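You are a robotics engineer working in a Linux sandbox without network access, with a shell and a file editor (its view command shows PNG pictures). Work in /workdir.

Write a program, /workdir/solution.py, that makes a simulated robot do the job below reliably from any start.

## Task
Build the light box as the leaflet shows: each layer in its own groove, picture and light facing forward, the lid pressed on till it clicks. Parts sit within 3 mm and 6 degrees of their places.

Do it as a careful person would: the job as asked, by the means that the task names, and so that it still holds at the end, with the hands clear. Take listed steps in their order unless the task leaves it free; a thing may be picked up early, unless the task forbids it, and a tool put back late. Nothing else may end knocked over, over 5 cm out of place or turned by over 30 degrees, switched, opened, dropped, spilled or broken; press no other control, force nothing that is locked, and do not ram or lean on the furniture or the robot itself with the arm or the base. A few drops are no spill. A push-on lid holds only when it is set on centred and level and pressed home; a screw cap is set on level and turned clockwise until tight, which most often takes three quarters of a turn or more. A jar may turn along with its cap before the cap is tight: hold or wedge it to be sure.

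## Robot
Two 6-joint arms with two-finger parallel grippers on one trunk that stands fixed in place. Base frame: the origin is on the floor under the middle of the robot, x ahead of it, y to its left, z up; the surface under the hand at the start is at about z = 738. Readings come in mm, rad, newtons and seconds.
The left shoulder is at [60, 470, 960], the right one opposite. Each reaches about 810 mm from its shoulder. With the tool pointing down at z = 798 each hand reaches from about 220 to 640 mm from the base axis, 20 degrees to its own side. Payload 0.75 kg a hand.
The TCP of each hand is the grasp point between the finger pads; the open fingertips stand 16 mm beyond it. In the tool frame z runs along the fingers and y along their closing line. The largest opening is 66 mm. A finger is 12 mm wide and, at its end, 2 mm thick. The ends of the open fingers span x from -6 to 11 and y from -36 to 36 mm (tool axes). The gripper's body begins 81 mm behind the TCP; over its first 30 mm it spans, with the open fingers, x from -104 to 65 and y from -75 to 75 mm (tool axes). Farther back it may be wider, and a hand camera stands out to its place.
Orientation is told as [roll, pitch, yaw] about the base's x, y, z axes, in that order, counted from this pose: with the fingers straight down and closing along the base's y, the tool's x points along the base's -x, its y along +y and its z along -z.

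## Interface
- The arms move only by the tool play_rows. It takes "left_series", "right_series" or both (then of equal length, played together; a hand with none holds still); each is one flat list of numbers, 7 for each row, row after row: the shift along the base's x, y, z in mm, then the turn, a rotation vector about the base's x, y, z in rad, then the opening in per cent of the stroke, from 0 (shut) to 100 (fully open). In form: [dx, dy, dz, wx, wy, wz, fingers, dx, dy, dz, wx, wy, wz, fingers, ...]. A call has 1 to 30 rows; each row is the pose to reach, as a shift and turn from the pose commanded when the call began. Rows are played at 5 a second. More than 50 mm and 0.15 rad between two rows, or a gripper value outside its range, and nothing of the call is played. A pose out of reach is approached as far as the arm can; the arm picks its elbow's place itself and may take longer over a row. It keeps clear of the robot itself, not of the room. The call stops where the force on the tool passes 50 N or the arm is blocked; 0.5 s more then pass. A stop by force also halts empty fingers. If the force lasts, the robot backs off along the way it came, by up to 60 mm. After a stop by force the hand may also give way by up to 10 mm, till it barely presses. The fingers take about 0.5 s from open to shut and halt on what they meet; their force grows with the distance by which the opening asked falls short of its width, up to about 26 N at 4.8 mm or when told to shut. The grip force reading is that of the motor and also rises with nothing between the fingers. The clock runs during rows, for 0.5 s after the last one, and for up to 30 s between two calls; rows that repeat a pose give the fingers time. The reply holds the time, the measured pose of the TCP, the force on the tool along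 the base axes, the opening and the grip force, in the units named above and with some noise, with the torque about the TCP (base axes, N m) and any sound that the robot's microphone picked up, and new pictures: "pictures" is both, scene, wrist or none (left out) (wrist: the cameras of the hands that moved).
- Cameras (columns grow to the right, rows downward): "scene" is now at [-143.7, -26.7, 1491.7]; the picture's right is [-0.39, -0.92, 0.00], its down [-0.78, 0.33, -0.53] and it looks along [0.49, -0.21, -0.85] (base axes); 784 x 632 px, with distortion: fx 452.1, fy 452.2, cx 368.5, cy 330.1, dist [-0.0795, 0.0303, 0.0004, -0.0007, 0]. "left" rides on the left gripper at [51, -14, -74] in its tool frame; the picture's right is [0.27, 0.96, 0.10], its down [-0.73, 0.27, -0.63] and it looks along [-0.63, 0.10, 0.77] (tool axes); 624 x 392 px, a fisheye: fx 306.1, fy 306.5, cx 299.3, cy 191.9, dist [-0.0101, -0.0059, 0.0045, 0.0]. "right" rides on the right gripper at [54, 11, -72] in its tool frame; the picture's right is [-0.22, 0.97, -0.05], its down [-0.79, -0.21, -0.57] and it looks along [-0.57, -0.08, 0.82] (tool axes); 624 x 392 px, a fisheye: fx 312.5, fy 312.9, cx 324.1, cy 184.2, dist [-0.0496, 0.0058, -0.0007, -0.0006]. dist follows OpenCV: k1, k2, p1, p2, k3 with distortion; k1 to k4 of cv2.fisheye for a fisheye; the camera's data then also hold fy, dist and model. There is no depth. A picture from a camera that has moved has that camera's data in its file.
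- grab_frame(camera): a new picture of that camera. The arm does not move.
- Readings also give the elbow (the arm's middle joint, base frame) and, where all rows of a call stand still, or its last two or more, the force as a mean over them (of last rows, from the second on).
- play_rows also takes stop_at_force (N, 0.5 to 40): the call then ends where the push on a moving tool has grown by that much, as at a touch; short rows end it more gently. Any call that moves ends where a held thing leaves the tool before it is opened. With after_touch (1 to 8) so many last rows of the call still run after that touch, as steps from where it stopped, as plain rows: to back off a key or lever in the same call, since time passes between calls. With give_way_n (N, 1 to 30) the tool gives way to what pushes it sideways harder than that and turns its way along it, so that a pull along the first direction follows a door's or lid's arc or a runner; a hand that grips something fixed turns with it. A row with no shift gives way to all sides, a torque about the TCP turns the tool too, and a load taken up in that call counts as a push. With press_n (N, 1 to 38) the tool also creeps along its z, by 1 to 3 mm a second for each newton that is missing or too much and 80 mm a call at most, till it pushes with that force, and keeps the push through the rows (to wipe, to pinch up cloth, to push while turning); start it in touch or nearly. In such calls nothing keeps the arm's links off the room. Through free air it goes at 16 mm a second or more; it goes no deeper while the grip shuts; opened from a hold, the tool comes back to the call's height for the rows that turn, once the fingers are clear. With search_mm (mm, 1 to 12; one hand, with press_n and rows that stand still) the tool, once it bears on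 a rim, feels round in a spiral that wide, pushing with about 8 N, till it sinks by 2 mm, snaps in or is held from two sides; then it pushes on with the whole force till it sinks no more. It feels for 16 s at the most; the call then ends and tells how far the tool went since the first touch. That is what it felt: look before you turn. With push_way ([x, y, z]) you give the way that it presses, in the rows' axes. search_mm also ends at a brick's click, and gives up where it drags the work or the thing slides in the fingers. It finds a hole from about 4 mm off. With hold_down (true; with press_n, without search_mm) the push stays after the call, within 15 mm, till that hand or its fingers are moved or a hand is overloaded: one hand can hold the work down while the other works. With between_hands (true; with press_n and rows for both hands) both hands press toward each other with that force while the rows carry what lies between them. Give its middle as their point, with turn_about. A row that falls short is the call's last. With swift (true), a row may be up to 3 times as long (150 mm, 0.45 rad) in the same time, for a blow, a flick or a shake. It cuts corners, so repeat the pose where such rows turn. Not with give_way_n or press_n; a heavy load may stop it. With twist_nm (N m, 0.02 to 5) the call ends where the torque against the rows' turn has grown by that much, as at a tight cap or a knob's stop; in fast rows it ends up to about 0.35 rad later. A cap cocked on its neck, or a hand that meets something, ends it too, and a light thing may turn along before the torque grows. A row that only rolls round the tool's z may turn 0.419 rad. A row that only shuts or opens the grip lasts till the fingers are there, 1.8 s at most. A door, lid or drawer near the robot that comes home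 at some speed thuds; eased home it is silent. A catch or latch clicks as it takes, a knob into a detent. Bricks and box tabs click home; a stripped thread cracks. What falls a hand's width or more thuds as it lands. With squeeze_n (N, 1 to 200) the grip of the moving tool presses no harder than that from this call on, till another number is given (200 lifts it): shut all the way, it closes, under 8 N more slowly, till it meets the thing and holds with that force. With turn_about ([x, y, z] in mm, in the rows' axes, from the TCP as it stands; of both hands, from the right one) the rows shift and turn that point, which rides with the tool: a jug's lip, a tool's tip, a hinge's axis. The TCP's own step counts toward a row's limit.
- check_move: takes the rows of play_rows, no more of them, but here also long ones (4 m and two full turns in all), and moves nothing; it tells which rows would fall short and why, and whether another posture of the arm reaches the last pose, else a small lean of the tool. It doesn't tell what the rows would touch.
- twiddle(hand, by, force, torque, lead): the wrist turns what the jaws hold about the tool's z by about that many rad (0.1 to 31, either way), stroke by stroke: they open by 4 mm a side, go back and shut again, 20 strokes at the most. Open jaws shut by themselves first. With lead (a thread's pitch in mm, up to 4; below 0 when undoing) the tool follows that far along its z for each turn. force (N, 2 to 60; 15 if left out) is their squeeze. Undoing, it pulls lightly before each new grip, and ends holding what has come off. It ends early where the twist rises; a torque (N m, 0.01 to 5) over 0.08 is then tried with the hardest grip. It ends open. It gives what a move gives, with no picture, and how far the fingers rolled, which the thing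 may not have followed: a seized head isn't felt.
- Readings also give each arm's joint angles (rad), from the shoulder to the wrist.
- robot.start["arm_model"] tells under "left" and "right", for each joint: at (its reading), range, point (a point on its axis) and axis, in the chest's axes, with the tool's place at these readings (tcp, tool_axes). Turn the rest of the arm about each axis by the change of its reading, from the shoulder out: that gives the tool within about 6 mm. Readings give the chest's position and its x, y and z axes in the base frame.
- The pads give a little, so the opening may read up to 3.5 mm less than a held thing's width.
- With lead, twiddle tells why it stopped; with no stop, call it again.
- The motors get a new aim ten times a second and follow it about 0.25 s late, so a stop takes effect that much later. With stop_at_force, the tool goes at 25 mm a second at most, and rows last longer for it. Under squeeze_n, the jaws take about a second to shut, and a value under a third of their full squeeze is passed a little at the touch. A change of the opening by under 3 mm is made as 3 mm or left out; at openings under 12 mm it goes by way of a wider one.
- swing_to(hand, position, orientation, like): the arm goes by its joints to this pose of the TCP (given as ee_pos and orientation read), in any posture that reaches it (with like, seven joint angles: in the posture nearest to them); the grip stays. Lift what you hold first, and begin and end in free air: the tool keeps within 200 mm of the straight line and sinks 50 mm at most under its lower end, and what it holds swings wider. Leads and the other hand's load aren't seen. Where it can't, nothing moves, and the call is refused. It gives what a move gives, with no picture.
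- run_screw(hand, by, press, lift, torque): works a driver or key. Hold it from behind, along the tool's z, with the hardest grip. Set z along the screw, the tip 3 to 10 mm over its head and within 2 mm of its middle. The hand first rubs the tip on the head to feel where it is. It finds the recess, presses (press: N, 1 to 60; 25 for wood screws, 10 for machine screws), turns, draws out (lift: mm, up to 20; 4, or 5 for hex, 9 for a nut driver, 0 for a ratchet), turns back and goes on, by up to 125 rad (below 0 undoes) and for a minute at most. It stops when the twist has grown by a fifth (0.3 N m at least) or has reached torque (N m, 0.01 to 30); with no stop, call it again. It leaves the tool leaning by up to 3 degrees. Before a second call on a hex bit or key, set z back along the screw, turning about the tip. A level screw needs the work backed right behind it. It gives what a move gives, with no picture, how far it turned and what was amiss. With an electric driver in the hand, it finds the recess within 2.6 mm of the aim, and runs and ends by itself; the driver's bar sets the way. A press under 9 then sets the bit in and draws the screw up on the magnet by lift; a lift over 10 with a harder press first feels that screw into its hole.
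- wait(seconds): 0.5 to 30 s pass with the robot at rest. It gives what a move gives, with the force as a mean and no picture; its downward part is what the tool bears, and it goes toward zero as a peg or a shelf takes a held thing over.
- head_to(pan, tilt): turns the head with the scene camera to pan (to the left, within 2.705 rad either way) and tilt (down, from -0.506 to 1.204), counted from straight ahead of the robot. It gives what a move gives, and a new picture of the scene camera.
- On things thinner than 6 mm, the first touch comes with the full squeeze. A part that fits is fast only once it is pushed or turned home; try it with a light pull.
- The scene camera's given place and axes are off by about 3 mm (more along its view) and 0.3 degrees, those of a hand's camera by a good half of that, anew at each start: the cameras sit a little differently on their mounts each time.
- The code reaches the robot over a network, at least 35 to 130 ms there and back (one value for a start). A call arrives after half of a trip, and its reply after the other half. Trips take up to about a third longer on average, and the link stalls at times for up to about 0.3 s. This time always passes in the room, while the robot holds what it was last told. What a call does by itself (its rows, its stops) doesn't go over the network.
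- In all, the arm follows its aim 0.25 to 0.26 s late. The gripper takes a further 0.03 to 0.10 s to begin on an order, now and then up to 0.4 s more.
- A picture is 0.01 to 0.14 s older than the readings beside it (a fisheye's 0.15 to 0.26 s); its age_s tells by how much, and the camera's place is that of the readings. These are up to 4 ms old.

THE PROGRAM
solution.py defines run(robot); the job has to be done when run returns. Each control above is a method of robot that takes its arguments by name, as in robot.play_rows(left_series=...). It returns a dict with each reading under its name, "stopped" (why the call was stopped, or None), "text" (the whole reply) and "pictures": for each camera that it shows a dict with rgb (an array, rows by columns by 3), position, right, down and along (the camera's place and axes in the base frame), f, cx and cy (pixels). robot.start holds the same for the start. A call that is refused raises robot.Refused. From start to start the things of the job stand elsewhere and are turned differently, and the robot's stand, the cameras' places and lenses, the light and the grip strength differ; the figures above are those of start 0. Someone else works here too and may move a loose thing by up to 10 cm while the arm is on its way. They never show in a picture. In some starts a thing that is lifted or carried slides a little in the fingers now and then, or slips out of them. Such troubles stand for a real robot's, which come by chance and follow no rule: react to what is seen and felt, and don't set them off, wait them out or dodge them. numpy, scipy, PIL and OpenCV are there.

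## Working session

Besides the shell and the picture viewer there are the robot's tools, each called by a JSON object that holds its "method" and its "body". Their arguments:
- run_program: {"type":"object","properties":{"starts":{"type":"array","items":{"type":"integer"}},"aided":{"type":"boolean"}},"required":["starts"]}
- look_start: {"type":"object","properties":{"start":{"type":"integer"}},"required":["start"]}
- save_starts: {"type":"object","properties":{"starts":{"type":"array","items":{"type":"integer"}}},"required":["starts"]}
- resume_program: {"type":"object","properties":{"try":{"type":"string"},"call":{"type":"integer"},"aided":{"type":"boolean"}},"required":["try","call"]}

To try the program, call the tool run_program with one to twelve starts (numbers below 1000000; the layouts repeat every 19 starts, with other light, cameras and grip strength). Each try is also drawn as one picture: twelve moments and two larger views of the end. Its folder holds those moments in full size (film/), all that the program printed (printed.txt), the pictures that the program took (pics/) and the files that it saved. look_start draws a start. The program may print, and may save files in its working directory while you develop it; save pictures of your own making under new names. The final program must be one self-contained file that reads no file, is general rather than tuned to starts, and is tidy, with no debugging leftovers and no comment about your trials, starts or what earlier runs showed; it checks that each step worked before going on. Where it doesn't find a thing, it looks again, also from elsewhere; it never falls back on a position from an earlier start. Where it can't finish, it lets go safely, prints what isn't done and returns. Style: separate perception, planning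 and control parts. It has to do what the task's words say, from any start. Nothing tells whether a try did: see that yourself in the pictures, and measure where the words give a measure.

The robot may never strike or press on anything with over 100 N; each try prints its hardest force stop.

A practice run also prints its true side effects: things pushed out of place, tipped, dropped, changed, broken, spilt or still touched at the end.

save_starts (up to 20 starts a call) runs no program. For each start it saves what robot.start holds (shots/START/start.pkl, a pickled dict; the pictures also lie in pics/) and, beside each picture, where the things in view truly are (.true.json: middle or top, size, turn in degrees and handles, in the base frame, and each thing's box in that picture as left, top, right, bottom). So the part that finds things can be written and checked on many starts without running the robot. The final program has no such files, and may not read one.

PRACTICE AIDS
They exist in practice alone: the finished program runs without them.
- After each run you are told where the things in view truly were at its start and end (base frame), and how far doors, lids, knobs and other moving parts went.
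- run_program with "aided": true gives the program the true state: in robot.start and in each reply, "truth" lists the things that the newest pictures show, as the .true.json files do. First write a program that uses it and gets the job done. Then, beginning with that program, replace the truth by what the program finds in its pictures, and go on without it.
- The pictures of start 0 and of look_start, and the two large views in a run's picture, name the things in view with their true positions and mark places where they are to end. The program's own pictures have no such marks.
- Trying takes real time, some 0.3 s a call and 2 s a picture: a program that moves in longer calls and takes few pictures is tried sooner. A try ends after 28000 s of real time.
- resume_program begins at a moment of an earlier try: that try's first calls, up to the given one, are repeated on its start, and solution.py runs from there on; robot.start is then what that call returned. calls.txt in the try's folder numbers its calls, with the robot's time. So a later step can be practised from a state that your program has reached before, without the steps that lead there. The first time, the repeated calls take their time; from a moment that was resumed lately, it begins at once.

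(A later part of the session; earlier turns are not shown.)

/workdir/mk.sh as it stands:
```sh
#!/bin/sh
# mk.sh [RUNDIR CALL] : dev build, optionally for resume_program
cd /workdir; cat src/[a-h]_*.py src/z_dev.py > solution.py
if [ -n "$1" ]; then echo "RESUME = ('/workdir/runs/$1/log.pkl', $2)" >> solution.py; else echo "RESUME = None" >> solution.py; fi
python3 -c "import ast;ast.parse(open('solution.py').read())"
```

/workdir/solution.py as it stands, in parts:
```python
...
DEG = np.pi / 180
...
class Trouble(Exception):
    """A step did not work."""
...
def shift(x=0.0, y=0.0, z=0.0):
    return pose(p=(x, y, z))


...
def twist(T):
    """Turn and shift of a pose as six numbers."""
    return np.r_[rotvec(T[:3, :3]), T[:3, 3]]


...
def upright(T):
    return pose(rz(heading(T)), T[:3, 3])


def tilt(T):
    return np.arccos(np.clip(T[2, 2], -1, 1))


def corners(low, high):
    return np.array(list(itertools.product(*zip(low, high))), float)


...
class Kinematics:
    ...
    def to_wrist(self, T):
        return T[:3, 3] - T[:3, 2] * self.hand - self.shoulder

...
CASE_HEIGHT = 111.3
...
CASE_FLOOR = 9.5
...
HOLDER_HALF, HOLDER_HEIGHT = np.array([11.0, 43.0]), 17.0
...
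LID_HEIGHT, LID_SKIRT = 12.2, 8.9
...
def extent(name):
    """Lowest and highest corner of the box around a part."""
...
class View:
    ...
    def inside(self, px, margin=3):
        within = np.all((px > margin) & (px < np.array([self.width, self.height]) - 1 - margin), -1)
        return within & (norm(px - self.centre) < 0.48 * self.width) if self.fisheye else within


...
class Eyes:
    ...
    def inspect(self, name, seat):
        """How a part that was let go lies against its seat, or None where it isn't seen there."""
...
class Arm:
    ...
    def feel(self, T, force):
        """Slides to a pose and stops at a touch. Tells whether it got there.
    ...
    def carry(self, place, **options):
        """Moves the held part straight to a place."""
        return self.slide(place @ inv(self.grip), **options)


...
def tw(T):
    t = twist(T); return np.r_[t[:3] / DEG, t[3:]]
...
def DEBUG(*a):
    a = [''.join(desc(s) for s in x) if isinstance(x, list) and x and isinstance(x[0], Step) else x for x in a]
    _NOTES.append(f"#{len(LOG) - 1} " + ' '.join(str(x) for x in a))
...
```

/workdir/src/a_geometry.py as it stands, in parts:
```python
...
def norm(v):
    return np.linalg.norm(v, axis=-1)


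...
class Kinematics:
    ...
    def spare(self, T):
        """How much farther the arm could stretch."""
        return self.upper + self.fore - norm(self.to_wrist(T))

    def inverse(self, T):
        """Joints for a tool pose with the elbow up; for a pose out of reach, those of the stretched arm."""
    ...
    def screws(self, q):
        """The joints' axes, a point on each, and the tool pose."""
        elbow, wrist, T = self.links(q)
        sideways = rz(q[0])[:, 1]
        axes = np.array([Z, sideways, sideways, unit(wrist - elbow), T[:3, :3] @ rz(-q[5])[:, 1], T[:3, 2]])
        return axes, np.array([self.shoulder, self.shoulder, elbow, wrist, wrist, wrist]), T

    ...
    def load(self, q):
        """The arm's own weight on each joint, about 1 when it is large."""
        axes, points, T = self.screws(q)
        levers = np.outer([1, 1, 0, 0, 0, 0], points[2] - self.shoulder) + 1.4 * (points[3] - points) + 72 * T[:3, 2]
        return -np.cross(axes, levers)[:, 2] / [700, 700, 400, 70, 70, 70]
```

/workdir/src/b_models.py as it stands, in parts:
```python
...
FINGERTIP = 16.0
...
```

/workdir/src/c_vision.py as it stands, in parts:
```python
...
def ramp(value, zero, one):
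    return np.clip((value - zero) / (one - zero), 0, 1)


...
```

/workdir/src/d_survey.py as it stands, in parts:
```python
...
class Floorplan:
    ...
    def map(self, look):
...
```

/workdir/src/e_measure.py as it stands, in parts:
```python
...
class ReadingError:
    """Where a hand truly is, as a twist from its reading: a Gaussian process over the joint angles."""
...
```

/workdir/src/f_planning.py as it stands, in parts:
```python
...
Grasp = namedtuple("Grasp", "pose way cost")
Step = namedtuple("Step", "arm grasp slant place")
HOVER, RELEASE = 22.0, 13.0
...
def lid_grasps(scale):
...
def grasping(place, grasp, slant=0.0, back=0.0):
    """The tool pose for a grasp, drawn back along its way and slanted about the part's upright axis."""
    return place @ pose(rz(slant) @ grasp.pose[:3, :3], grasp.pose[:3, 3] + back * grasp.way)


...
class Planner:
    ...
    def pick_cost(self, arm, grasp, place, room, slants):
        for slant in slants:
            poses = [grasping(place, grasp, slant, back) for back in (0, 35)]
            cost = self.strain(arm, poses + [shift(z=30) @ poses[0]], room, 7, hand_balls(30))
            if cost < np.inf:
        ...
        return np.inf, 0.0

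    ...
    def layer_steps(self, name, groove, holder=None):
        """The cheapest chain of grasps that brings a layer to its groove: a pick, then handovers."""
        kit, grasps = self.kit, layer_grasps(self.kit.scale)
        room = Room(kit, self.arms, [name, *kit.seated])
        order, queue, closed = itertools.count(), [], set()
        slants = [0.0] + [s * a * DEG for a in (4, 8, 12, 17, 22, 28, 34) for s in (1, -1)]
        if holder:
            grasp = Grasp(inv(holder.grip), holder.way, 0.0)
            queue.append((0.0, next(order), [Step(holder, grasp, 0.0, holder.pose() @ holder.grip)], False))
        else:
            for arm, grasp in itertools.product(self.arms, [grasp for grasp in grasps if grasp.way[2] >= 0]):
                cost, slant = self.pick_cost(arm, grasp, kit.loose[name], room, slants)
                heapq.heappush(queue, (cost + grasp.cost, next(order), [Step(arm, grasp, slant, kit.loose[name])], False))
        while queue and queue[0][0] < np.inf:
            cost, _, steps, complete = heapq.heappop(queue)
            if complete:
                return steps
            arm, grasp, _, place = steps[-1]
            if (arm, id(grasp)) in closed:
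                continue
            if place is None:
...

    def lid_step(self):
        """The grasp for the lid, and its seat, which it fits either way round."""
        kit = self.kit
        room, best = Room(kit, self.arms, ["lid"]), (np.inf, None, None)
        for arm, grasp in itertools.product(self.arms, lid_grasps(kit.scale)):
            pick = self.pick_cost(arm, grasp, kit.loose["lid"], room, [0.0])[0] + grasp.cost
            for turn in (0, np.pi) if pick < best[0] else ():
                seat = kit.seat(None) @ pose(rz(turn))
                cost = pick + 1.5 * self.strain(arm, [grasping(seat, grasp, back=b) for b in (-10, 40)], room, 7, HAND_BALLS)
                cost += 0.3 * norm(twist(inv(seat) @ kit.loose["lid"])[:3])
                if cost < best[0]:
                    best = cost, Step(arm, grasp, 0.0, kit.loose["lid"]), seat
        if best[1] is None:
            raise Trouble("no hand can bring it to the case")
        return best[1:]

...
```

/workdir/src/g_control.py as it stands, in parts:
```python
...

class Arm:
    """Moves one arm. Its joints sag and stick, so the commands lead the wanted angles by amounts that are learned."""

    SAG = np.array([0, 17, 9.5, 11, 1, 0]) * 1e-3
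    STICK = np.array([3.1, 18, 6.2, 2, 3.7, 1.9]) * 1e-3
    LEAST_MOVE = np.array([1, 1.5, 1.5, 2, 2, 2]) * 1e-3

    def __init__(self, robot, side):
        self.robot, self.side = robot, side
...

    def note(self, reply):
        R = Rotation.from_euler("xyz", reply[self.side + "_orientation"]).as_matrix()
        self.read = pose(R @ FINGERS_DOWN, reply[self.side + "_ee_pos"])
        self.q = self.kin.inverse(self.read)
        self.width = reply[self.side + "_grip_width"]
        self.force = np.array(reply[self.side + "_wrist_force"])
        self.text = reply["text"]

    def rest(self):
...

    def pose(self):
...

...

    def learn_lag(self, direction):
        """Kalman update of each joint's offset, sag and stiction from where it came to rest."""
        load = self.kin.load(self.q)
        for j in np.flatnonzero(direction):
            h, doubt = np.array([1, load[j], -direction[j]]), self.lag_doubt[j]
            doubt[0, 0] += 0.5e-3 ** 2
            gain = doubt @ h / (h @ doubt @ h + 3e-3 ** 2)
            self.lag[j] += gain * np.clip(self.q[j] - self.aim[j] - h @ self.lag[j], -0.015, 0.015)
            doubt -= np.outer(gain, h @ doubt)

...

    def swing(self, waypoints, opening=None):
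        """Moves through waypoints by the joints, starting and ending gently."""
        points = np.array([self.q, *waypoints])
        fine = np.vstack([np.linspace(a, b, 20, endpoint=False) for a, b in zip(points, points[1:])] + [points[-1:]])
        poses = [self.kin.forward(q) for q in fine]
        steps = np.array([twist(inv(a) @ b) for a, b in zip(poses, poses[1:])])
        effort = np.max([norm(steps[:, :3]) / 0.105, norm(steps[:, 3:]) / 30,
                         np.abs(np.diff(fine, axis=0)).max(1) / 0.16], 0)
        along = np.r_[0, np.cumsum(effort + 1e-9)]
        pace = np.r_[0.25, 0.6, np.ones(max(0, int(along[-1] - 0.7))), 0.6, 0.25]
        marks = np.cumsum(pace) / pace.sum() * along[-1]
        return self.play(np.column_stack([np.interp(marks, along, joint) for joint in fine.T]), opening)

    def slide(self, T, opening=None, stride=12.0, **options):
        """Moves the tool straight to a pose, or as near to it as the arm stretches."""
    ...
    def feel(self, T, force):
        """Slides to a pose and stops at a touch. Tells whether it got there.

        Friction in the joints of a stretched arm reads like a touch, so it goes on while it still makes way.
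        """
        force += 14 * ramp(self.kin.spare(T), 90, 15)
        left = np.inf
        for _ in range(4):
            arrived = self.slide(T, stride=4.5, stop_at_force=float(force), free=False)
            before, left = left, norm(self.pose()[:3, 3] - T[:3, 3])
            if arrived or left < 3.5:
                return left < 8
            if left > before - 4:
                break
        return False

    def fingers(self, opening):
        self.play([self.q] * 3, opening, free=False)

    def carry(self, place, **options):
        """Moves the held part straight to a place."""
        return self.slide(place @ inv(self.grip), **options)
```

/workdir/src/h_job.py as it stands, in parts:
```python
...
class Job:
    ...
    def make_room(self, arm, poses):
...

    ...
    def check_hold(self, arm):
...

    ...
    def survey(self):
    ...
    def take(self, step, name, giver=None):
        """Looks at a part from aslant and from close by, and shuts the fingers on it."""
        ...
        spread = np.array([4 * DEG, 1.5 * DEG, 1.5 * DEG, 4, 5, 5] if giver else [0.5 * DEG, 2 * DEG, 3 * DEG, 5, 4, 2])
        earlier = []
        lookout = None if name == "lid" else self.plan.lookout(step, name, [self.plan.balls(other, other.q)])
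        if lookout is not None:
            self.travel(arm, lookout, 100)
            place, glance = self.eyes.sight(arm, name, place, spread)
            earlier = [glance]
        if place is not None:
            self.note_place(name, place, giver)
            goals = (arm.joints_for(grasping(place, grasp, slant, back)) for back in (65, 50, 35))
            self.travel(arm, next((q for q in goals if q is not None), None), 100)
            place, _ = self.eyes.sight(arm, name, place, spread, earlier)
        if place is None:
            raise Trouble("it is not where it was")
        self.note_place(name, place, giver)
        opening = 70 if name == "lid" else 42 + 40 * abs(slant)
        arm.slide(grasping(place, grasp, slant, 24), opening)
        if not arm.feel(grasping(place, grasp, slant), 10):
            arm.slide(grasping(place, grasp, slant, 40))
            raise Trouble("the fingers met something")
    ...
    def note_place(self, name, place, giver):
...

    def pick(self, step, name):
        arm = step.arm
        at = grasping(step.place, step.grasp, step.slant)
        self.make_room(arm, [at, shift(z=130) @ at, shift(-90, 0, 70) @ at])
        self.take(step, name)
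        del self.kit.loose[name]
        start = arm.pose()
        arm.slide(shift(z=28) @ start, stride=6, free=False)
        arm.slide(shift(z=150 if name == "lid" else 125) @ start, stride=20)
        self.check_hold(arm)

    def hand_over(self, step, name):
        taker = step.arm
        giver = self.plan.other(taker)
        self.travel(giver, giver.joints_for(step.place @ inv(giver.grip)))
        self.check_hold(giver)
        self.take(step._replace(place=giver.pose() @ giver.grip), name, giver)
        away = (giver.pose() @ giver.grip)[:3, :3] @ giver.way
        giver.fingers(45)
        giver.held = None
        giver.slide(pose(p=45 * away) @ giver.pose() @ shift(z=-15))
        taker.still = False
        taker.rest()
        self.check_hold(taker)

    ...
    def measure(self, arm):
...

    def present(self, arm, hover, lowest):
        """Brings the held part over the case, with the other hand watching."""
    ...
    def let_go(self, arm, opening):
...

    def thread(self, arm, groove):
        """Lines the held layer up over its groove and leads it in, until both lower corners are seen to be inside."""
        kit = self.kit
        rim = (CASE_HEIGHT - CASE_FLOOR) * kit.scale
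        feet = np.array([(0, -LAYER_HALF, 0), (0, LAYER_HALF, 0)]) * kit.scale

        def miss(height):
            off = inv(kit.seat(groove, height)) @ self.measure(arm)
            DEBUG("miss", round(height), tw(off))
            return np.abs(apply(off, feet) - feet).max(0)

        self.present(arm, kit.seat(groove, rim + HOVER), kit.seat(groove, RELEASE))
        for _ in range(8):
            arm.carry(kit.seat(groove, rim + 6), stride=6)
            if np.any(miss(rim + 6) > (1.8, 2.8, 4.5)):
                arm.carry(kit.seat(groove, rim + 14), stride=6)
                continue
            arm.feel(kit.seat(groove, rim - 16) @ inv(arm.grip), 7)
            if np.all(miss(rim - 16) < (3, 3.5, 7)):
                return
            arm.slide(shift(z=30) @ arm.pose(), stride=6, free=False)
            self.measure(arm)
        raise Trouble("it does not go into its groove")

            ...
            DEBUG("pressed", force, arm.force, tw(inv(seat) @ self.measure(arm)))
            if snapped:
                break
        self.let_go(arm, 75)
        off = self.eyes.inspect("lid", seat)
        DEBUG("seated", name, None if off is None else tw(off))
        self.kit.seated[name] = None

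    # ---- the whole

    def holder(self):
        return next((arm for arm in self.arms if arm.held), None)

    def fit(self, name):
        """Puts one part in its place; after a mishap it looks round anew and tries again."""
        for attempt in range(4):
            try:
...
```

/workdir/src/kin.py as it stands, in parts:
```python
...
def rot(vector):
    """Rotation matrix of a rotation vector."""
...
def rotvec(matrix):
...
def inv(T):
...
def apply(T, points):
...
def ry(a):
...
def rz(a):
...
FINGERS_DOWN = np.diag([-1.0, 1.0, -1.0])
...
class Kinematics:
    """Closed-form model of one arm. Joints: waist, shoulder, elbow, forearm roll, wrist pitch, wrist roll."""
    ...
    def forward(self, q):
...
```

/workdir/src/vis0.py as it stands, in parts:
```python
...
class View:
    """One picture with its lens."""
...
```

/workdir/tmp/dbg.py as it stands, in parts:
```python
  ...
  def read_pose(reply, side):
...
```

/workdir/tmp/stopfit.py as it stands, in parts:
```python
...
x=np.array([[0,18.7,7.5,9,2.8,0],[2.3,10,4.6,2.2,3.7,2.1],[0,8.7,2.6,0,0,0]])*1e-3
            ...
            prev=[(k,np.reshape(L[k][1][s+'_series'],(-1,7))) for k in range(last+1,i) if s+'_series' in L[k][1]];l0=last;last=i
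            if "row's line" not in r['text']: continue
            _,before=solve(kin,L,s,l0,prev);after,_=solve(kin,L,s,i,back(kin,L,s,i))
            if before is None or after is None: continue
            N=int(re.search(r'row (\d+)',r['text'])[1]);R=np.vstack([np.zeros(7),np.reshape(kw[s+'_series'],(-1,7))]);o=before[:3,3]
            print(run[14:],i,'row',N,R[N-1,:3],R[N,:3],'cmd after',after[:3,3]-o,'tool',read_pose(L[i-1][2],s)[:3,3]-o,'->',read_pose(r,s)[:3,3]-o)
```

```bash
cd /workdir && python3 - <<'E'
s=open('tmp/stopfit.py').read()
s=s.replace("'tool',read_pose(L[i-1][2],s)[:3,3]-o,'->',read_pose(r,s)[:3,3]-o)","'tool',read_pose(r,s)[:3,3]-o,'q-aim',(kin.inverse(read_pose(r,s))-kin.inverse(after))*1e3,'sag',x[0]*kin.load(kin.inverse(after))*1e3)")
s=s.replace("if before is None or after is None: continue","if after is None: continue\n            if before is None: before=read_pose(r,s)").replace("""if "row's line" not in r['text']: continue""","print('measured' in r['text'],end=' ')")
open('tmp/stopfit.py','w').write(s)
E
python3 tmp/stopfit.py; python3 - <<'E'
import pickle,numpy as np
np.set_printoptions(precision=1,suppress=True,linewidth=200)
L=pickle.load(open('/workdir/runs/010_start0/log.pkl','rb'))
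for i in range(26,31):
    n,k,r=L[i];print(i,n,r['time'],r['right_ee_pos'],r['right_wrist_force'])
    if 'right_series' in k: print(np.reshape(k['right_series'],(-1,7))[:,:3].T)
E
```

```text
False 010_start0 28 row 3 [ 3.81  1.2  -4.86] [ 0.37  6.31 -8.4 ] cmd after [0.64 0.79 6.85] tool [ -1.2   -0.6  -12.53] q-aim [ 1.54 29.86  3.32 -3.96 -8.02  0.07] sag [-0.   27.77  8.08 -3.1   0.85 -0.  ]
False 010_start0 64 row 3 [ 0.58  0.68 -3.91] [ 0.43  0.8  -8.19] cmd after [ 0.2   1.32 -9.55] tool [  0.2   -0.27 -20.67] q-aim [-3.98 28.88 -3.05  1.6  10.23 -6.96] sag [-0.   23.2   7.39  2.7  -0.93 -0.  ]
False 010_start0 306 row 5 [  0.1    2.38 -18.69] [  0.17   2.37 -23.15] cmd after [ -0.23   2.77 -15.81] tool [ -3.35  -0.81 -21.7 ] q-aim [ 2.91 13.63  8.83 -4.77 -6.81  4.49] sag [-0.   18.17  4.65  0.89 -0.67 -0.  ]
True 010_start0 309 row 1 [0. 0. 0.] [ 0.47  1.59 25.42] cmd after [-2.36 -3.96 -2.33] tool [-4.69 -6.45 -7.68] q-aim [-1.62 13.57  4.18  5.27 -2.06 -5.62] sag [-0.   17.53  5.34  1.02 -0.63 -0.  ]
True True True True True False False False 010_start16 59 row 2 [ 0.07 -2.69  2.3 ] [ 0.3  -5.49  3.24] cmd after [1.18 0.43 8.82] tool [0. 0. 0.] q-aim [-1.5  16.65  3.85  0.68  3.15  0.97] sag [ 0.   17.5   6.95  5.78 -1.79  0.  ]
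False False False 010_start16 74 row 3 [-2.25 -7.52  0.92] [ -3.05 -11.35   1.81] cmd after [0.37 0.48 6.45] tool [0. 0. 0.] q-aim [ 0.   13.67 -1.62  7.99  2.36  0.38] sag [ 0.   17.3   6.83  5.73 -1.86 -0.  ]
True True True True True 26 play_rows 63.5 [512.7, -51.7, 866.4] [1.6, 1.3, 4.6]
[[ -2.2  -2.1  -2.   -1.8]
 [ -2.   -2.5  -2.9  -3.4]
 [-16.7 -28.  -39.3 -50.5]]
27 wait 64.6 [512.6, -51.6, 864.9] [-0.7, -0.9, 4.4]
28 play_rows 65.7 [514.6, -50.8, 858.5] [9.9, 6.7, -1.8]
[[  3.1   3.8   0.4   0.7   1.1]
 [  1.1   1.2   6.3   6.6   6.9]
 [ -0.6  -4.9  -8.4 -12.8 -17.2]]
29 play_rows 67.2 [513.9, -51.9, 853.5] [0.4, 0.0, 3.5]
[[ -1.1  -1.   -1.4  -1.3]
 [ -1.3  -1.   -0.4  -0.2]
 [ -6.2  -9.8 -13.4 -17.1]]
30 play_rows 68.5 [515.7, -50.9, 892.2] [1.5, 1.3, -6.3]
[[ 4.2  4.   3.8]
 [ 1.9  2.4  2.8]
 [48.2 58.4 68.7]]
```

```bash
cd /workdir && grep -h "seated" runs/0{08,09,10}_*/notes.txt | cut -c1-100; python3 tmp/calls.py '010_start0' 50 400 o | cut -c1-130
```

```text
#70 seated panel [-0.4  0.4 -0.  -0.7 -1.2  0.2]
#106 seated night [ 0.1  0.1  0.   0.2 -0.2 -1. ]
#147 seated hill [-0.1  0.7  0.1 -0.7 -0.6  0.9]
#190 seated fir [-0.1  0.5 -0.  -0.3  0.2  0.7]
#190 seated fir [-0.1  0.5 -0.  -0.3  0.2  0.7]
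#232 seated stag [-0.1  0.7 -0.1 -0.5 -0.2  0.7]
#266 seated pane [-0.1 -0.5 -0.   0.1 -0.6  1.1]
#93 seated panel [-0.3  0.3 -0.1 -0.7 -1.1  0.1]
#128 seated night [-0.5 -0.1  0.   0.3 -0.  -0.6]
#162 seated hill [-0.1  0.2  0.   0.1  0.2  0.4]
#216 seated fir [-0.3  0.2  0.  -0.9  0.   0.6]
#258 seated stag [-0.1  0.6  0.1 -0.6  0.2  0.5]
#296 seated pane [-0.1 -0.2 -0.  -0.2 -0.2  0.8]
#351 seated lid None
#116 seated panel [ 0.2 -0.2  0.   0.   0.3 -0.1]
#169 seated night [-0.7  0.2  0.2  0.2 -0.5 -0.3]
#138 seated panel [-0.4  0.   0.  -0.1 -1.3  0. ]
#172 seated night [ 0.1  2.5 -0.  -4.5 -0.5 -0.7]
#212 seated hill [-0.   0.2  0.  -0.5 -0.4  0.6]
#256 seated fir [-0.2 -0.   0.1 -0.5 -0.6  0.6]
#314 seated stag [-0.1  0.6 -0.  -1.1 -0.6  0.5]
#348 seated pane [-0.2  1.6 -0.  -3.1 -0.6  1.1]
#390 seated lid None
#50 seated panel [ 0.1 -0.6  0.   0.7  0.7 -0.3]
#102 seated night [-0.2  0.1 -0.1  0.3  0.3 -1.3]
64 r 6 d [ -0.1   1.2 -21.1] o0 p [ 437.8 -256.9  973.4] F [9.  7.6 2.1] w 5.0 9.28201242018187 STOP
65 r 7 d [  0.3  -0.2 -26.9] o0 p [ 438.1 -255.8  945.9] F [9.3 6.6 0.8] w 5.0 9.28201242018187 
83 r 5 d [  2.7  -1.8 -44. ] o0 p [ 438.4 -257.9  949.4] F [0.4 1.2 4.9] w 5.0 9.146400564968484 
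87 r 16 d [  0.4   0.4 -73.8] o0 p [ 438.6 -258.6  875.3] F [0.9 2.3 4.9] w 5.0 12.0 
103 r 5 d [  0.6  -0.9 -22.7] o42 p [ 299.  -530.1  838.3] F [ 0.6 -0.7  6.1] w 27.6 10.0 
118 r 5 d [ -0.4   0.4 -21.1] o0 p [ 423.5 -254.1  933.5] F [ 1.1 -1.3  5.6] w 1.9 7.0 
122 r 17 d [  1.6  -2.6 -73.8] o0 p [ 424.1 -254.4  859.8] F [1.1 1.4 5.9] w 1.9 12.0 
137 r 5 d [  0.6  -2.7 -23.7] o42 p [ 431.5 -445.2  843.2] F [ 2.  -0.1  5.6] w 27.9 10.0 
152 r 6 d [  0.    1.3 -22.5] o0 p [ 412.  -250.9  937.4] F [ 0.6 -0.1  5.3] w 1.9 7.0 
156 r 17 d [ -1.7   1.  -73.2] o0 p [ 409.6 -249.9  865.1] F [1.9 0.  5.3] w 1.9 12.0 
178 r 6 d [ -2.3   2.  -24.2] o42 p [321.7 -42.1 846.6] F [-1.2 -2.5  5.1] w 27.6 10.0 
206 r 5 d [ -0.3   0.5 -22.3] o0 p [ 400.5 -250.7  940.4] F [ 1.1 -0.3  5.3] w 1.9 7.0 
210 r 17 d [  1.1  -2.2 -74.4] o0 p [ 401.  -250.8  865.5] F [1.6 0.6 6.3] w 1.9 12.0 
232 r 6 d [  1.1   0.  -24. ] o42 p [448.5  45.6 844.9] F [1.1 2.6 4.8] w 27.6 16.810333444445366 
248 r 5 d [ -0.4   0.1 -22.1] o0 p [ 390.6 -245.9  938.3] F [ 0.4 -0.6  6.2] w 1.9 7.0 
252 r 17 d [  0.7  -2.  -73.9] o0 p [ 390.5 -246.3  864.2] F [1.  0.3 6.1] w 1.9 12.0 
271 r 5 d [ -1.8   1.8 -23.8] o42 p [ 236.2 -395.2  844.7] F [-0.2 -2.4  7.7] w 27.6 10.0 
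286 r 5 d [  1.4  -1.6 -21.7] o0 p [ 379.1 -243.4  940.4] F [0.7 0.4 6.4] w 1.2 7.0 
290 r 17 d [ -1.1   0.1 -73.6] o0 p [ 379.4 -242.5  866.5] F [ 1.  -0.8  5.8] w 1.2 12.0 
306 r 5 d [  0.2   2.4 -23.1] o70 p [ 275.7 -230.6  775.3] F [-2.1 -3.5  0.5] w 45.9 10.0 STOP
322 r 6 d [  0.7   2.2 -23.1] o70 p [ 277.8 -226.8  775.2] F [-1.7 -1.3  7. ] w 45.9 10.0 
338 r 2 d [  1.2  -3.  -10. ] o0 p [ 408.9 -252.4  882. ] F [0.7 0.9 7.4] w 21.1 6.0 
342 r 10 d [0. 0. 0.] o0 p [ 409.1 -252.9  880.5] F [ 0.8  2.6 17.6] w 21.1 14 [0, 0, -1] 
```

```bash
cd /workdir && mkdir -p old && mv src/arm0.py src/exp1.py src/kin.py src/run?.py src/vis0.py old/ && cp -r src old/src_010 && python3 - <<'E'
s=open('src/g_control.py').read()
a=s.index('class Arm:');b=s.index('    def note(self')
s=s[:a]+'''class Lag:
    """How far the joints rest from their aim: they sag under the arm's weight, and stick, the more so under load.

    A Kalman filter learns these amounts, together with the error in the pose that the arm is reckoned to aim at.
    """

    AMOUNTS = np.array([[0, 18.7, 7.5, 9, 2.8, 0], [2.3, 10, 4.6, 2.2, 3.7, 2.1], [0, 8.7, 2.6, 0, 0, 0]]) * 1e-3
    SPREADS = np.array([[0, 3, 2, 3, 3, 1], [1, 2.5, 1.5, 1, 1, 1], [0, 2, 1.5, 1, 1, 0]]) * 1e-3
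    JITTER = np.diag([0.002] * 3 + [0.6] * 3) ** 2
    RIPPLE = np.array([1, 2, 2, 2, 2, 2]) * 1e-3

    def __init__(self, kin):
        self.kin, self.amounts = kin, self.AMOUNTS.ravel()
        self.doubt = block_diag(9 * self.JITTER, np.diag(self.SPREADS.ravel() ** 2))

    def factors(self, q, direction):
        load = self.kin.load(q)
        return np.hstack([np.diag(load), -np.diag(direction), -np.diag(direction * np.abs(load))])

    def at(self, q, direction=np.zeros(6)):
        return self.factors(q, direction) @ self.amounts

    def lose_aim(self):
        self.doubt = block_diag(9 * self.JITTER, self.doubt[6:, 6:])

    def learn(self, aim, q, direction):
        """Takes in where the joints came to rest, and gives the corrected aim."""
        axes, points, T = self.kin.screws(aim)
        to_joints = np.linalg.inv(np.hstack([axes, np.cross(axes, T[:3, 3] - points)]).T)
        H = np.hstack([to_joints, self.factors(q, direction)])
        noise = to_joints @ self.JITTER @ to_joints.T + np.diag(self.RIPPLE ** 2 + (direction == 0))
        self.doubt[:6, :6] += 0.05 * self.JITTER
        gain = self.doubt @ H.T @ np.linalg.inv(H @ self.doubt @ H.T + noise)
        change = gain @ (q - aim - self.at(q, direction))
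        self.amounts, self.doubt = self.amounts + change[6:], self.doubt - gain @ H @ self.doubt
        return self.kin.inverse(pose(rot(change[:3]) @ T[:3, :3], T[:3, 3] + change[3:6]))


class Arm:
    """Moves one arm. The commands lead the wanted joint angles by the joints' lag."""

    LEAST_MOVE = np.array([1, 1.5, 1.5, 2, 2, 2]) * 1e-3

    def __init__(self, robot, side):
        self.robot, self.side = robot, side
        self.kin = Kinematics(robot.start, side)
        self.error, self.lag = ReadingError(self.kin), Lag(self.kin)
        self.note(robot.start)
        self.mount = inv(self.read) @ View(robot.start["pictures"][side]).told
        self.home = self.kin.inverse(pose(FINGERS_DOWN, self.kin.shoulder * (1, 1.25, 1) + (220, 0, 90)))
        self.aim = self.q - self.lag.at(self.q)
        self.opening, self.still = 100.0, True
        self.held = self.grip = self.way = None

'''+s[b:]
a=s.index('    def learn_lag');b=s.index('    def swing')
s=s[:a]+'''    def command(self, aims, **options):
        """Plays a row for each aim. Tells whether all were played in full."""
        origin, rows = self.kin.forward(self.aim), []
        for T in map(self.kin.forward, aims):
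            rows += [*(T[:3, 3] - origin[:3, 3]), *rotvec(T[:3, :3] @ origin[:3, :3].T), self.opening]
        reply = self.robot.play_rows(**{self.side + "_series": [float(value) for value in rows]}, **options)
        self.note(reply)
        self.aim, self.still = aims[-1], False
        complete = not reply["stopped"] and "out of reach" not in self.text
        if not complete or "press_n" in options:
            self.aim = self.q - self.lag.at(self.q)
            self.lag.lose_aim()
        return complete

    def play(self, path, opening=None, free=True, **options):
        """Follows a path of joint angles; `free` says that nothing is touched. Tells whether it got to the end."""
        self.opening = self.opening if opening is None else opening
        for first in range(0, len(path), 30):
            q, direction, aims = self.q, np.zeros(6), [self.aim]
            for want in path[first:first + 30]:
                moving = np.abs(want - q) > self.LEAST_MOVE
                direction, q = np.where(moving, np.sign(want - q), direction), np.where(moving, want, q)
                aims.append(np.where(direction != 0, want - self.lag.at(want, direction), self.aim))
            if not self.command(aims[1:], **options):
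                return False
        if free:
            self.rest()
            self.aim = self.lag.learn(self.aim, self.q, direction)
        return True

    def ease(self):
        """Stops pushing or pulling."""
        self.command([self.q - self.lag.at(self.q)] * 2)

'''+s[b:]
a=s.index('        force += 14 * ramp');b=s.index('    def carry')
s=s[:a]+'''        force += 14 * ramp(self.kin.spare(T), 90, 15)
        left = np.inf
        for extra in (0, 4, 4, 4, 4):
            arrived = self.slide(T, stride=4.5, stop_at_force=float(force + extra), free=False)
            before, left = left, norm(self.pose()[:3, 3] - T[:3, 3])
            if left < (5 if arrived else 3.5) or left > before - 2:
                break
        return left < 7

    def fingers(self, opening, **options):
        self.opening = opening
        self.command([self.aim] * 3, **options)

'''+s[b:]
open('src/g_control.py','w').write(s)

s=open('src/f_planning.py').read()
s=s.replace('''    """The tool pose for a grasp, drawn back along its way and slanted about the part's upright axis."""
    return place @ pose(rz(slant) @ grasp.pose[:3, :3], grasp.pose[:3, 3] + back * grasp.way)''','''    """The tool pose for a grasp, drawn back along its way. A slant about a layer's top edge adds to the reach."""
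    pivot = apply(grasp.pose, FINGERTIP * Z) + 5.5 * grasp.way
    return place @ pose(ry(slant), pivot + back * grasp.way) @ pose(p=-pivot) @ grasp.pose''')
s=s.replace("cost, slant = self.pick_cost(arm, grasp, kit.loose[name], room, slants)","cost, slant = self.pick_cost(arm, grasp, kit.loose[name], room, slants if grasp.way[2] else [0.0])")
s=s.replace("for a in (4, 8, 12, 17, 22, 28, 34)","for a in (4, 8, 12, 17, 22, 27, 32, 37)")
open('src/f_planning.py','w').write(s)
E
python3 tmp/plan.py 2 3 8 13 14 16 18
```

```text
2 pa:L(y0 z104 l30^) ni:R(y-25 z102 l-40^)L(y25 z104 l30^) hi:R(y-48 z102 l-40^ s-8)L(y0 z104 l30^) fi:L(y0 z104 l30^) st:L(y0 z104 l30^) pa:L(y25 z102 l40^) lid l 15 1
3 pa:R(y48 z94 l56v s8)L(y-30 z1 l-135^)R(y0 z99 l-30^) ni:R(y0 z99 l-30^) hi:R(y0 z99 l-30^) fi:R(y0 z99 l-30^) st:R(y-25 z94 l-56^) pa:R(y0 z99 l-30^) lid r 15 1
8 pa:L(y0 z100 l-30^)R(y-30 z1 l-135^)L(y25 z95 l56^) ni:R(y-25 z95 l-56^) hi:R(y-25 z97 l-48^ s-4) fi:L(y25 z97 l48^) st:L(y25 z97 l48^) pa:R(y0 z97 l-48^) lid r 37 1
13 pa:L(y0 z106 l-30^)R(y-30 z1 l-135^)L(y48 z101 l56^) ni:R(y-25 z106 l-30^)L(y25 z101 l56^) hi:R(y-25 z107 l-20^ s-32)L(y25 z101 l56^) fi:L(y25 z101 l56^) st:L(y25 z103 l48^) pa:L(y48 z101 l56^) lid l 37 2
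14 pa:L(y0 z100 l-30^)R(y-30 z1 l-135^)L(y25 z98 l40^) ni:R(y-25 z95 l-56^) hi:R(y-25 z95 l-56^ s-8) fi:L(y0 z98 l40^) st:L(y0 z98 l40^) pa:R(y0 z97 l-48^) lid l 28 1
16 pa:L(y-48 z99 l-48^ s4)R(y0 z102 l30^)L(y-30 z1 l-135^)R(y-25 z99 l-48^) ni:R(y0 z99 l-48^) hi:R(y-25 z101 l-40^) fi:R(y0 z101 l-40^) st:L(y25 z101 l40^)R(y-25 z102 l-30^) pa:R(y0 z102 l-30^) lid r 28 1
18 pa:L(y0 z99 l-30^)R(y-30 z1 l-135^)L(y25 z94 l56^) ni:R(y0 z96 l-48^) hi:R(y0 z98 l-40^ s-8) fi:R(y0 z96 l-48^) st:L(y25 z96 l48^) pa:R(y0 z98 l-40^) lid r 28 1
```

```bash
cd /workdir && python3 - <<'E'
s=open('src/h_job.py').read()
s=s.replace('''        self.note_place(name, place, giver)
        opening = 70''','''        self.note_place(name, place, giver)
        if not giver and tilt(place) < 6 * DEG:
            place = upright(place)
        opening = 70''')
a=s.index('    def pick(self');b=s.index('    def hand_over')
s=s[:a]+'''    def draw_out(self, arm, normal):
        """Lifts the held part clear of its holder. Where it binds, it eases off and tries farther out or in."""
        start, height = arm.pose(), 0.0
        outward = normal * np.sign(normal @ arm.kin.to_wrist(start))
        for aside in (0.7, 3, -2, 5.5, -4.5):
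            over = pose(p=aside * outward) @ start
            if aside != 0.7:
                arm.slide(shift(z=height) @ over, free=False)
            before = -np.inf
            while height > before + 5:
                arm.slide(shift(z=height + 14) @ over, stride=4, free=False)
                self.check_hold(arm)
                before, height = height, arm.pose()[2, 3] - start[2, 3]
                DEBUG("drawn", aside, arm.pose()[:3, 3] - start[:3, 3], arm.force, arm.width)
                if height > HOLDER_HEIGHT + 6:
                    return start
            arm.ease()
        self.let_go(arm, 45)
        raise Trouble("it binds in its holder")

    def pick(self, step, name):
        arm = step.arm
        at = grasping(step.place, step.grasp, step.slant)
        self.make_room(arm, [at, shift(z=130) @ at, shift(-90, 0, 70) @ at])
        self.take(step, name)
        start = self.draw_out(arm, self.kit.loose.pop(name)[:3, 0])
        arm.slide(shift(z=150 if name == "lid" else 125) @ start, stride=20)
        self.check_hold(arm)

'''+s[b:]
a=s.index('    def thread(self');b=s.index('    # ---- the whole')
s=s[:a]+'''    def thread(self, arm, seat, rim, depth):
        """Lines the held part up over the rim of its seat and leads it in, until its lower corners are seen inside."""
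        low, high = extent(arm.held) * self.kit.scale
        feet = corners(low, high * (1, 1, 0))

        def miss(height):
            off = inv(seat @ shift(z=height)) @ self.measure(arm)
            DEBUG("miss", round(height), tw(off))
            return np.abs(apply(off, feet) - feet).max(0)

        self.present(arm, seat @ shift(z=rim + HOVER), seat @ shift(z=min(rim, RELEASE)))
        for _ in range(8):
            arm.carry(seat @ shift(z=rim + 6), stride=6)
            if np.any(miss(rim + 6) > (1.8, 2.8, 4.5)):
                arm.carry(seat @ shift(z=rim + 14), stride=6)
                continue
            arm.feel(seat @ shift(z=rim - depth) @ inv(arm.grip), 7)
            if np.all(miss(rim - depth) < (3, 3.5, 1 + 0.4 * depth)):
                return
            arm.slide(shift(z=14 + depth) @ arm.pose(), stride=6, free=False)
            self.measure(arm)
        raise Trouble("it does not go into its seat")

    def fit_layer(self, name):
        kit, groove = self.kit, self.order.index(name)
        steps = self.plan.layer_steps(name, groove, self.holder())
        DEBUG("plan", name, steps)
        if not self.holder():
            self.pick(steps[0], name)
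        for step in steps[1:]:
            self.hand_over(step, name)
        arm = steps[-1].arm
        self.thread(arm, kit.seat(groove), (CASE_HEIGHT - CASE_FLOOR) * kit.scale, 16)
        arm.feel(kit.seat(groove, RELEASE) @ inv(arm.grip), 12)
        DEBUG("release", tw(inv(kit.seat(groove)) @ arm.pose() @ arm.grip))
        self.let_go(arm, 20)
        kit.seated[name] = groove
        off = self.eyes.inspect(name, kit.seat(groove))
        DEBUG("seated", name, None if off is None else tw(off))

    def fit_lid(self, name):
        kit = self.kit
        step, seat = self.plan.lid_step(self.holder())
        DEBUG("plan", "lid", [step])
        arm = step.arm
        if not arm.held:
            self.pick(step, name)
        self.thread(arm, seat, LID_SKIRT * kit.scale, 7)
        for force in (14, 24, 36):
            arm.command([arm.aim] * 10, press_n=force, push_way=[0, 0, -1])
            DEBUG("pressed", force, arm.force)
            if "snap" in arm.text or "click" in arm.text:
                break
        self.let_go(arm, 75)
        kit.seated[name] = None
        off = self.eyes.inspect(name, seat)
        DEBUG("seated", name, None if off is None else tw(off))

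'''+s[b:]
open('src/h_job.py','w').write(s)
s=open('src/f_planning.py').read()
s=s.replace('''    def lid_step(self):''','''    def lid_step(self, holder=None):''')
s=s.replace('''        for arm, grasp in itertools.product(self.arms, lid_grasps(kit.scale)):
            pick = self.pick_cost(arm, grasp, kit.loose["lid"], room, [0.0])[0] + grasp.cost
''','''        if holder:
            place, options = holder.pose() @ holder.grip, [(holder, Grasp(inv(holder.grip), Z, 0.0))]
        else:
            place, options = kit.loose["lid"], itertools.product(self.arms, lid_grasps(kit.scale))
        for arm, grasp in options:
            pick = 0.0 if holder else self.pick_cost(arm, grasp, place, room, [0.0])[0] + grasp.cost
''')
s=s.replace('''norm(twist(inv(seat) @ kit.loose["lid"])[:3])''','''norm(twist(inv(seat) @ place)[:3])''').replace('''Step(arm, grasp, 0.0, kit.loose["lid"]), seat''','''Step(arm, grasp, 0.0, place), seat''')
open('src/f_planning.py','w').write(s)
E
./mk.sh && cat >> solution.py <<'E'
def _build(self):
    self.survey()
    for name in ["hill"]: self.fit(name)
Job.build = _build
E
```

```text
(no output)
```

{"method": "run_program", "body": {"starts": [2,13,8,14,18,32], "aided": true}}

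```text
start 2: the program ran to its end; ended at 89 s after 49 calls; force stops 0; side effects: lb hills is still touched; picture: runs/011_start2/film.png
truly, at the start (base frame, mm): fir tree layer middle [317.0, 219.0, 798.0], turned -78.0 degrees; light panel middle [515.0, 302.0, 798.0], turned 102.0 degrees; stag layer middle [391.0, 355.0, 798.0], turned -78.0 degrees; hill layer middle [601.0, -99.0, 798.0], turned -77.0 degrees; clear pane middle [409.0, -134.0, 798.0], turned -80.0 degrees; night sky layer middle [521.0, -237.0, 798.0], turned -78.0 degrees; light box lid middle [353.0, 49.0, 761.0], turned 112.0 degrees; light box case middle [487.0, 66.0, 804.0], turned -78.0 degrees; grey project board middle [444.0, 57.0, 751.0], turned -78.0 degrees; light box leaflet middle [777.0, -48.0, 872.0], turned -75.0 degrees
truly, at the end (base frame, mm): fir tree layer middle [317.0, 219.0, 798.0], turned -78.0 degrees; light panel middle [515.0, 302.0, 798.0], turned 102.0 degrees; stag layer middle [391.0, 355.0, 798.0], turned -78.0 degrees; hill layer middle [497.0, 68.0, 912.0], turned -78.0 degrees; clear pane middle [408.0, -134.0, 798.0], turned -80.0 degrees; night sky layer middle [521.0, -237.0, 798.0], turned -78.0 degrees; light box lid middle [353.0, 49.0, 761.0], turned 112.0 degrees; light box case middle [487.0, 66.0, 804.0], turned -78.0 degrees; grey project board middle [444.0, 57.0, 751.0], turned -78.0 degrees; light box leaflet middle [777.0, -48.0, 872.0], turned -75.0 degrees
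Traceback (most recent call last):
  File "solution.py", line 1749, in run
    try: _run(_Spy(robot))
         ~~~~^^^^^^^^^^^^^
  File "solution.py", line 1708, in run
    Job(robot).build()
    ~~~~~~~~~~~~~~~~^^
  File "solution.py", line 1758, in _build
    for name in ["hill"]: self.fit(name)
                          ~~~~~~~~^^^^^^
  File "solution.py", line 1692, in fit
    raise Trouble("%s: %s" % (name, reason))
<run_path>.Trouble: hill: row 1 steps farther than a row can; nothing moved

calls 46 pics 11 real 103 cpu 6

start 13: the program ran to its end; ended at 108 s after 48 calls; force stops 0; side effects: none; picture: runs/011_start13/film.png
truly, at the start (base frame, mm): fir tree layer middle [416.0, 181.0, 806.0], turned -80.0 degrees; light panel middle [620.0, 256.0, 806.0], turned 100.0 degrees; stag layer middle [500.0, 316.0, 806.0], turned -80.0 degrees; hill layer middle [692.0, -157.0, 806.0], turned -80.0 degrees; clear pane middle [479.0, -187.0, 806.0], turned -80.0 degrees; night sky layer middle [605.0, -294.0, 806.0], turned -80.0 degrees; light box lid middle [430.0, -4.0, 768.0], turned 77.0 degrees; light box case middle [580.0, 16.0, 812.0], turned -80.0 degrees; grey project board middle [535.0, 9.0, 758.0], turned -80.0 degrees
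truly, at the end (base frame, mm): fir tree layer middle [416.0, 181.0, 806.0], turned -80.0 degrees; light panel middle [620.0, 256.0, 806.0], turned 100.0 degrees; stag layer middle [500.0, 316.0, 806.0], turned -80.0 degrees; hill layer middle [692.0, -157.0, 806.0], turned -80.0 degrees; clear pane middle [479.0, -187.0, 806.0], turned -80.0 degrees; night sky layer middle [605.0, -294.0, 806.0], turned -80.0 degrees; light box lid middle [430.0, -4.0, 768.0], turned 77.0 degrees; light box case middle [580.0, 16.0, 812.0], turned -80.0 degrees; grey project board middle [535.0, 9.0, 758.0], turned -80.0 degrees; light box leaflet middle [893.0, -60.0, 871.0], turned -80.0 degrees; top plate middle [474.0, 779.0, 764.0], turned -80.0 degrees; pressure block middle [555.0, 782.0, 763.0], turned -32.0 degrees; hand wheel middle [444.0, 905.0, 777.0], turned -170.0 degrees
Traceback (most recent call last):
  File "solution.py", line 1749, in run
    try: _run(_Spy(robot))
         ~~~~^^^^^^^^^^^^^
  File "solution.py", line 1708, in run
    Job(robot).build()
    ~~~~~~~~~~~~~~~~^^
  File "solution.py", line 1758, in _build
    for name in ["hill"]: self.fit(name)
                          ~~~~~~~~^^^^^^
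  File "solution.py", line 1692, in fit
    raise Trouble("%s: %s" % (name, reason))
<run_path>.Trouble: hill: a place is out of reach

calls 49 pics 10 real 98 cpu 11

start 8: the program ran to its end; ended at 126 s after 73 calls; force stops 0; side effects: none; picture: runs/011_start8/film.png
truly, at the start (base frame, mm): fir tree layer middle [392.0, 144.0, 804.0], turned -84.0 degrees; light panel middle [588.0, 203.0, 804.0], turned 96.0 degrees; stag layer middle [479.0, 267.0, 804.0], turned -84.0 degrees; hill layer middle [631.0, -192.0, 804.0], turned -84.0 degrees; clear pane middle [428.0, -214.0, 804.0], turned -84.0 degrees; night sky layer middle [541.0, -316.0, 804.0], turned -84.0 degrees; light box lid middle [412.0, -21.0, 768.0], turned 107.0 degrees; top plate middle [476.0, 740.0, 767.0], turned -84.0 degrees; hand wheel middle [451.0, 882.0, 781.0], turned -174.0 degrees; press parts board middle [536.0, 808.0, 763.0], turned -84.0 degrees; pressure block middle [563.0, 742.0, 765.0], turned -98.0 degrees; black thumb nut middle [540.0, 886.0, 761.0], turned -84.0 degrees; light box case middle [536.0, -22.0, 809.0], turned -84.0 degrees; grey project board middle [494.0, -26.0, 758.0], turned -84.0 degrees; foil roll middle [625.0, 756.0, 778.0], turned -174.0 degrees; black thumb nut middle [612.0, 893.0, 761.0], turned -84.0 degrees
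truly, at the end (base frame, mm): fir tree layer middle [392.0, 144.0, 804.0], turned -84.0 degrees; light panel middle [588.0, 203.0, 804.0], turned 96.0 degrees; stag layer middle [479.0, 267.0, 804.0], turned -84.0 degrees; hill layer middle [541.0, -21.0, 813.0], turned -84.0 degrees; clear pane middle [428.0, -214.0, 804.0], turned -84.0 degrees; night sky layer middle [541.0, -316.0, 804.0], turned -84.0 degrees; light box lid middle [412.0, -21.0, 768.0], turned 107.0 degrees; light box case middle [536.0, -22.0, 809.0], turned -84.0 degrees; grey project board middle [494.0, -26.0, 758.0], turned -84.0 degrees; light box leaflet middle [843.0, -123.0, 875.0], turned -73.0 degrees; blue t-shirt middle [784.0, 296.0, 777.0], its own corners (two of the hem, then the upper outer ends) [[706.0, 283.0, 747.0], [777.0, 299.0, 747.0], [844.0, 203.0, 746.0], [722.0, 366.0, 746.0]], the middle of its top edge [870.0, 282.0, 750.0], 21% lying open
calls 74 pics 19 real 154 cpu 9

start 14: the program ran to its end; ended at 80 s after 50 calls; force stops 0; side effects: none; picture: runs/011_start14/film.png
truly, at the start (base frame, mm): fir tree layer middle [349.0, 167.0, 808.0], turned -79.0 degrees; light panel middle [544.0, 241.0, 808.0], turned 100.0 degrees; stag layer middle [430.0, 297.0, 808.0], turned -80.0 degrees; hill layer middle [614.0, -150.0, 808.0], turned -79.0 degrees; clear pane middle [417.0, -187.0, 808.0], turned -80.0 degrees; night sky layer middle [532.0, -281.0, 808.0], turned -80.0 degrees; light box lid middle [374.0, -12.0, 772.0], turned 100.0 degrees; light box case middle [509.0, 13.0, 813.0], turned -80.0 degrees; grey project board middle [467.0, 5.0, 762.0], turned -80.0 degrees
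truly, at the end (base frame, mm): fir tree layer middle [349.0, 167.0, 808.0], turned -79.0 degrees; light panel middle [544.0, 241.0, 808.0], turned 100.0 degrees; stag layer middle [430.0, 297.0, 808.0], turned -80.0 degrees; hill layer middle [513.0, 15.0, 817.0], turned -79.0 degrees; clear pane middle [417.0, -187.0, 808.0], turned -80.0 degrees; night sky layer middle [532.0, -281.0, 808.0], turned -80.0 degrees; light box lid middle [374.0, -12.0, 772.0], turned 100.0 degrees; light box case middle [508.0, 14.0, 813.0], turned -80.0 degrees; grey project board middle [467.0, 5.0, 762.0], turned -80.0 degrees; light box leaflet middle [794.0, -74.0, 877.0], turned -86.0 degrees; blue t-shirt middle [732.0, 349.0, 781.0], its own corners (two of the hem, then the upper outer ends) [[655.0, 330.0, 751.0], [724.0, 351.0, 751.0], [798.0, 261.0, 750.0], [664.0, 414.0, 750.0]], the middle of its top edge [818.0, 342.0, 754.0], 21% lying open
calls 51 pics 13 real 103 cpu 7

start 18: the program ran to its end; ended at 114 s after 68 calls; force stops 0; side effects: none; picture: runs/011_start18/film.png
truly, at the start (base frame, mm): fir tree layer middle [359.0, 88.0, 796.0], turned -78.0 degrees; light panel middle [550.0, 168.0, 796.0], turned 102.0 degrees; stag layer middle [431.0, 219.0, 796.0], turned -78.0 degrees; hill layer middle [632.0, -218.0, 796.0], turned -78.0 degrees; clear pane middle [438.0, -260.0, 796.0], turned -78.0 degrees; night sky layer middle [554.0, -350.0, 796.0], turned -78.0 degrees; light box lid middle [396.0, -87.0, 761.0], turned 111.0 degrees; top plate middle [354.0, 742.0, 757.0], turned -90.0 degrees; hand wheel middle [349.0, 825.0, 771.0], turned -167.0 degrees; pressure block middle [473.0, 708.0, 757.0], turned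 -72.0 degrees; press parts board middle [433.0, 766.0, 754.0], turned -78.0 degrees; black thumb nut middle [430.0, 837.0, 753.0], turned -78.0 degrees; foil roll middle [519.0, 727.0, 768.0], turned -168.0 degrees; black thumb nut middle [494.0, 851.0, 753.0], turned -78.0 degrees
truly, at the end (base frame, mm): fir tree layer middle [359.0, 88.0, 796.0], turned -78.0 degrees; light panel middle [550.0, 168.0, 796.0], turned 102.0 degrees; stag layer middle [431.0, 219.0, 796.0], turned -78.0 degrees; hill layer middle [527.0, -58.0, 805.0], turned -78.0 degrees; clear pane middle [438.0, -260.0, 796.0], turned -78.0 degrees; night sky layer middle [554.0, -350.0, 796.0], turned -78.0 degrees; light box lid middle [396.0, -87.0, 761.0], turned 111.0 degrees; light box case middle [522.0, -59.0, 802.0], turned -78.0 degrees; grey project board middle [481.0, -68.0, 751.0], turned -78.0 degrees; light box leaflet middle [826.0, -117.0, 879.0], turned -70.0 degrees; blue t-shirt middle [736.0, 283.0, 770.0], its own corners (two of the hem, then the upper outer ends) [[659.0, 262.0, 740.0], [728.0, 286.0, 740.0], [805.0, 198.0, 739.0], [666.0, 347.0, 739.0]], the middle of its top edge [822.0, 279.0, 743.0], 21% lying open
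calls 69 pics 15 real 147 cpu 8

start 32: the program ran to its end; ended at 163 s after 93 calls; force stops 0; side effects: none; picture: runs/011_start32/film.png
truly, at the start (base frame, mm): fir tree layer middle [417.0, 181.0, 806.0], turned -80.0 degrees; light panel middle [620.0, 256.0, 806.0], turned 100.0 degrees; stag layer middle [500.0, 316.0, 806.0], turned -80.0 degrees; hill layer middle [692.0, -157.0, 806.0], turned -80.0 degrees; clear pane middle [479.0, -187.0, 806.0], turned -80.0 degrees; night sky layer middle [605.0, -294.0, 806.0], turned -80.0 degrees; light box lid middle [430.0, -4.0, 768.0], turned 77.0 degrees; light box case middle [580.0, 16.0, 812.0], turned -80.0 degrees
truly, at the end (base frame, mm): fir tree layer middle [417.0, 181.0, 806.0], turned -80.0 degrees; light panel middle [620.0, 256.0, 806.0], turned 100.0 degrees; stag layer middle [500.0, 316.0, 806.0], turned -80.0 degrees; hill layer middle [683.0, -156.0, 773.0], turned -83.0 degrees; clear pane middle [479.0, -187.0, 806.0], turned -80.0 degrees; night sky layer middle [605.0, -293.0, 806.0], turned -80.0 degrees; light box lid middle [430.0, -4.0, 768.0], turned 77.0 degrees; light box case middle [580.0, 16.0, 812.0], turned -80.0 degrees; light box leaflet middle [893.0, -60.0, 871.0], turned -80.0 degrees; grey project board middle [535.0, 9.0, 758.0], turned -80.0 degrees; top plate middle [474.0, 779.0, 764.0], turned -80.0 degrees; pressure block middle [555.0, 782.0, 763.0], turned -32.0 degrees; hand wheel middle [444.0, 905.0, 777.0], turned -170.0 degrees
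Traceback (most recent call last):
  File "solution.py", line 1749, in run
    try: _run(_Spy(robot))
         ~~~~^^^^^^^^^^^^^
  File "solution.py", line 1708, in run
    Job(robot).build()
    ~~~~~~~~~~~~~~~~^^
  File "solution.py", line 1758, in _build
    for name in ["hill"]: self.fit(name)
                          ~~~~~~~~^^^^^^
  File "solution.py", line 1692, in fit
    raise Trouble("%s: %s" % (name, reason))
<run_path>.Trouble: hill: it has slipped out of the fingers

calls 94 pics 14 real 163 cpu 11
```

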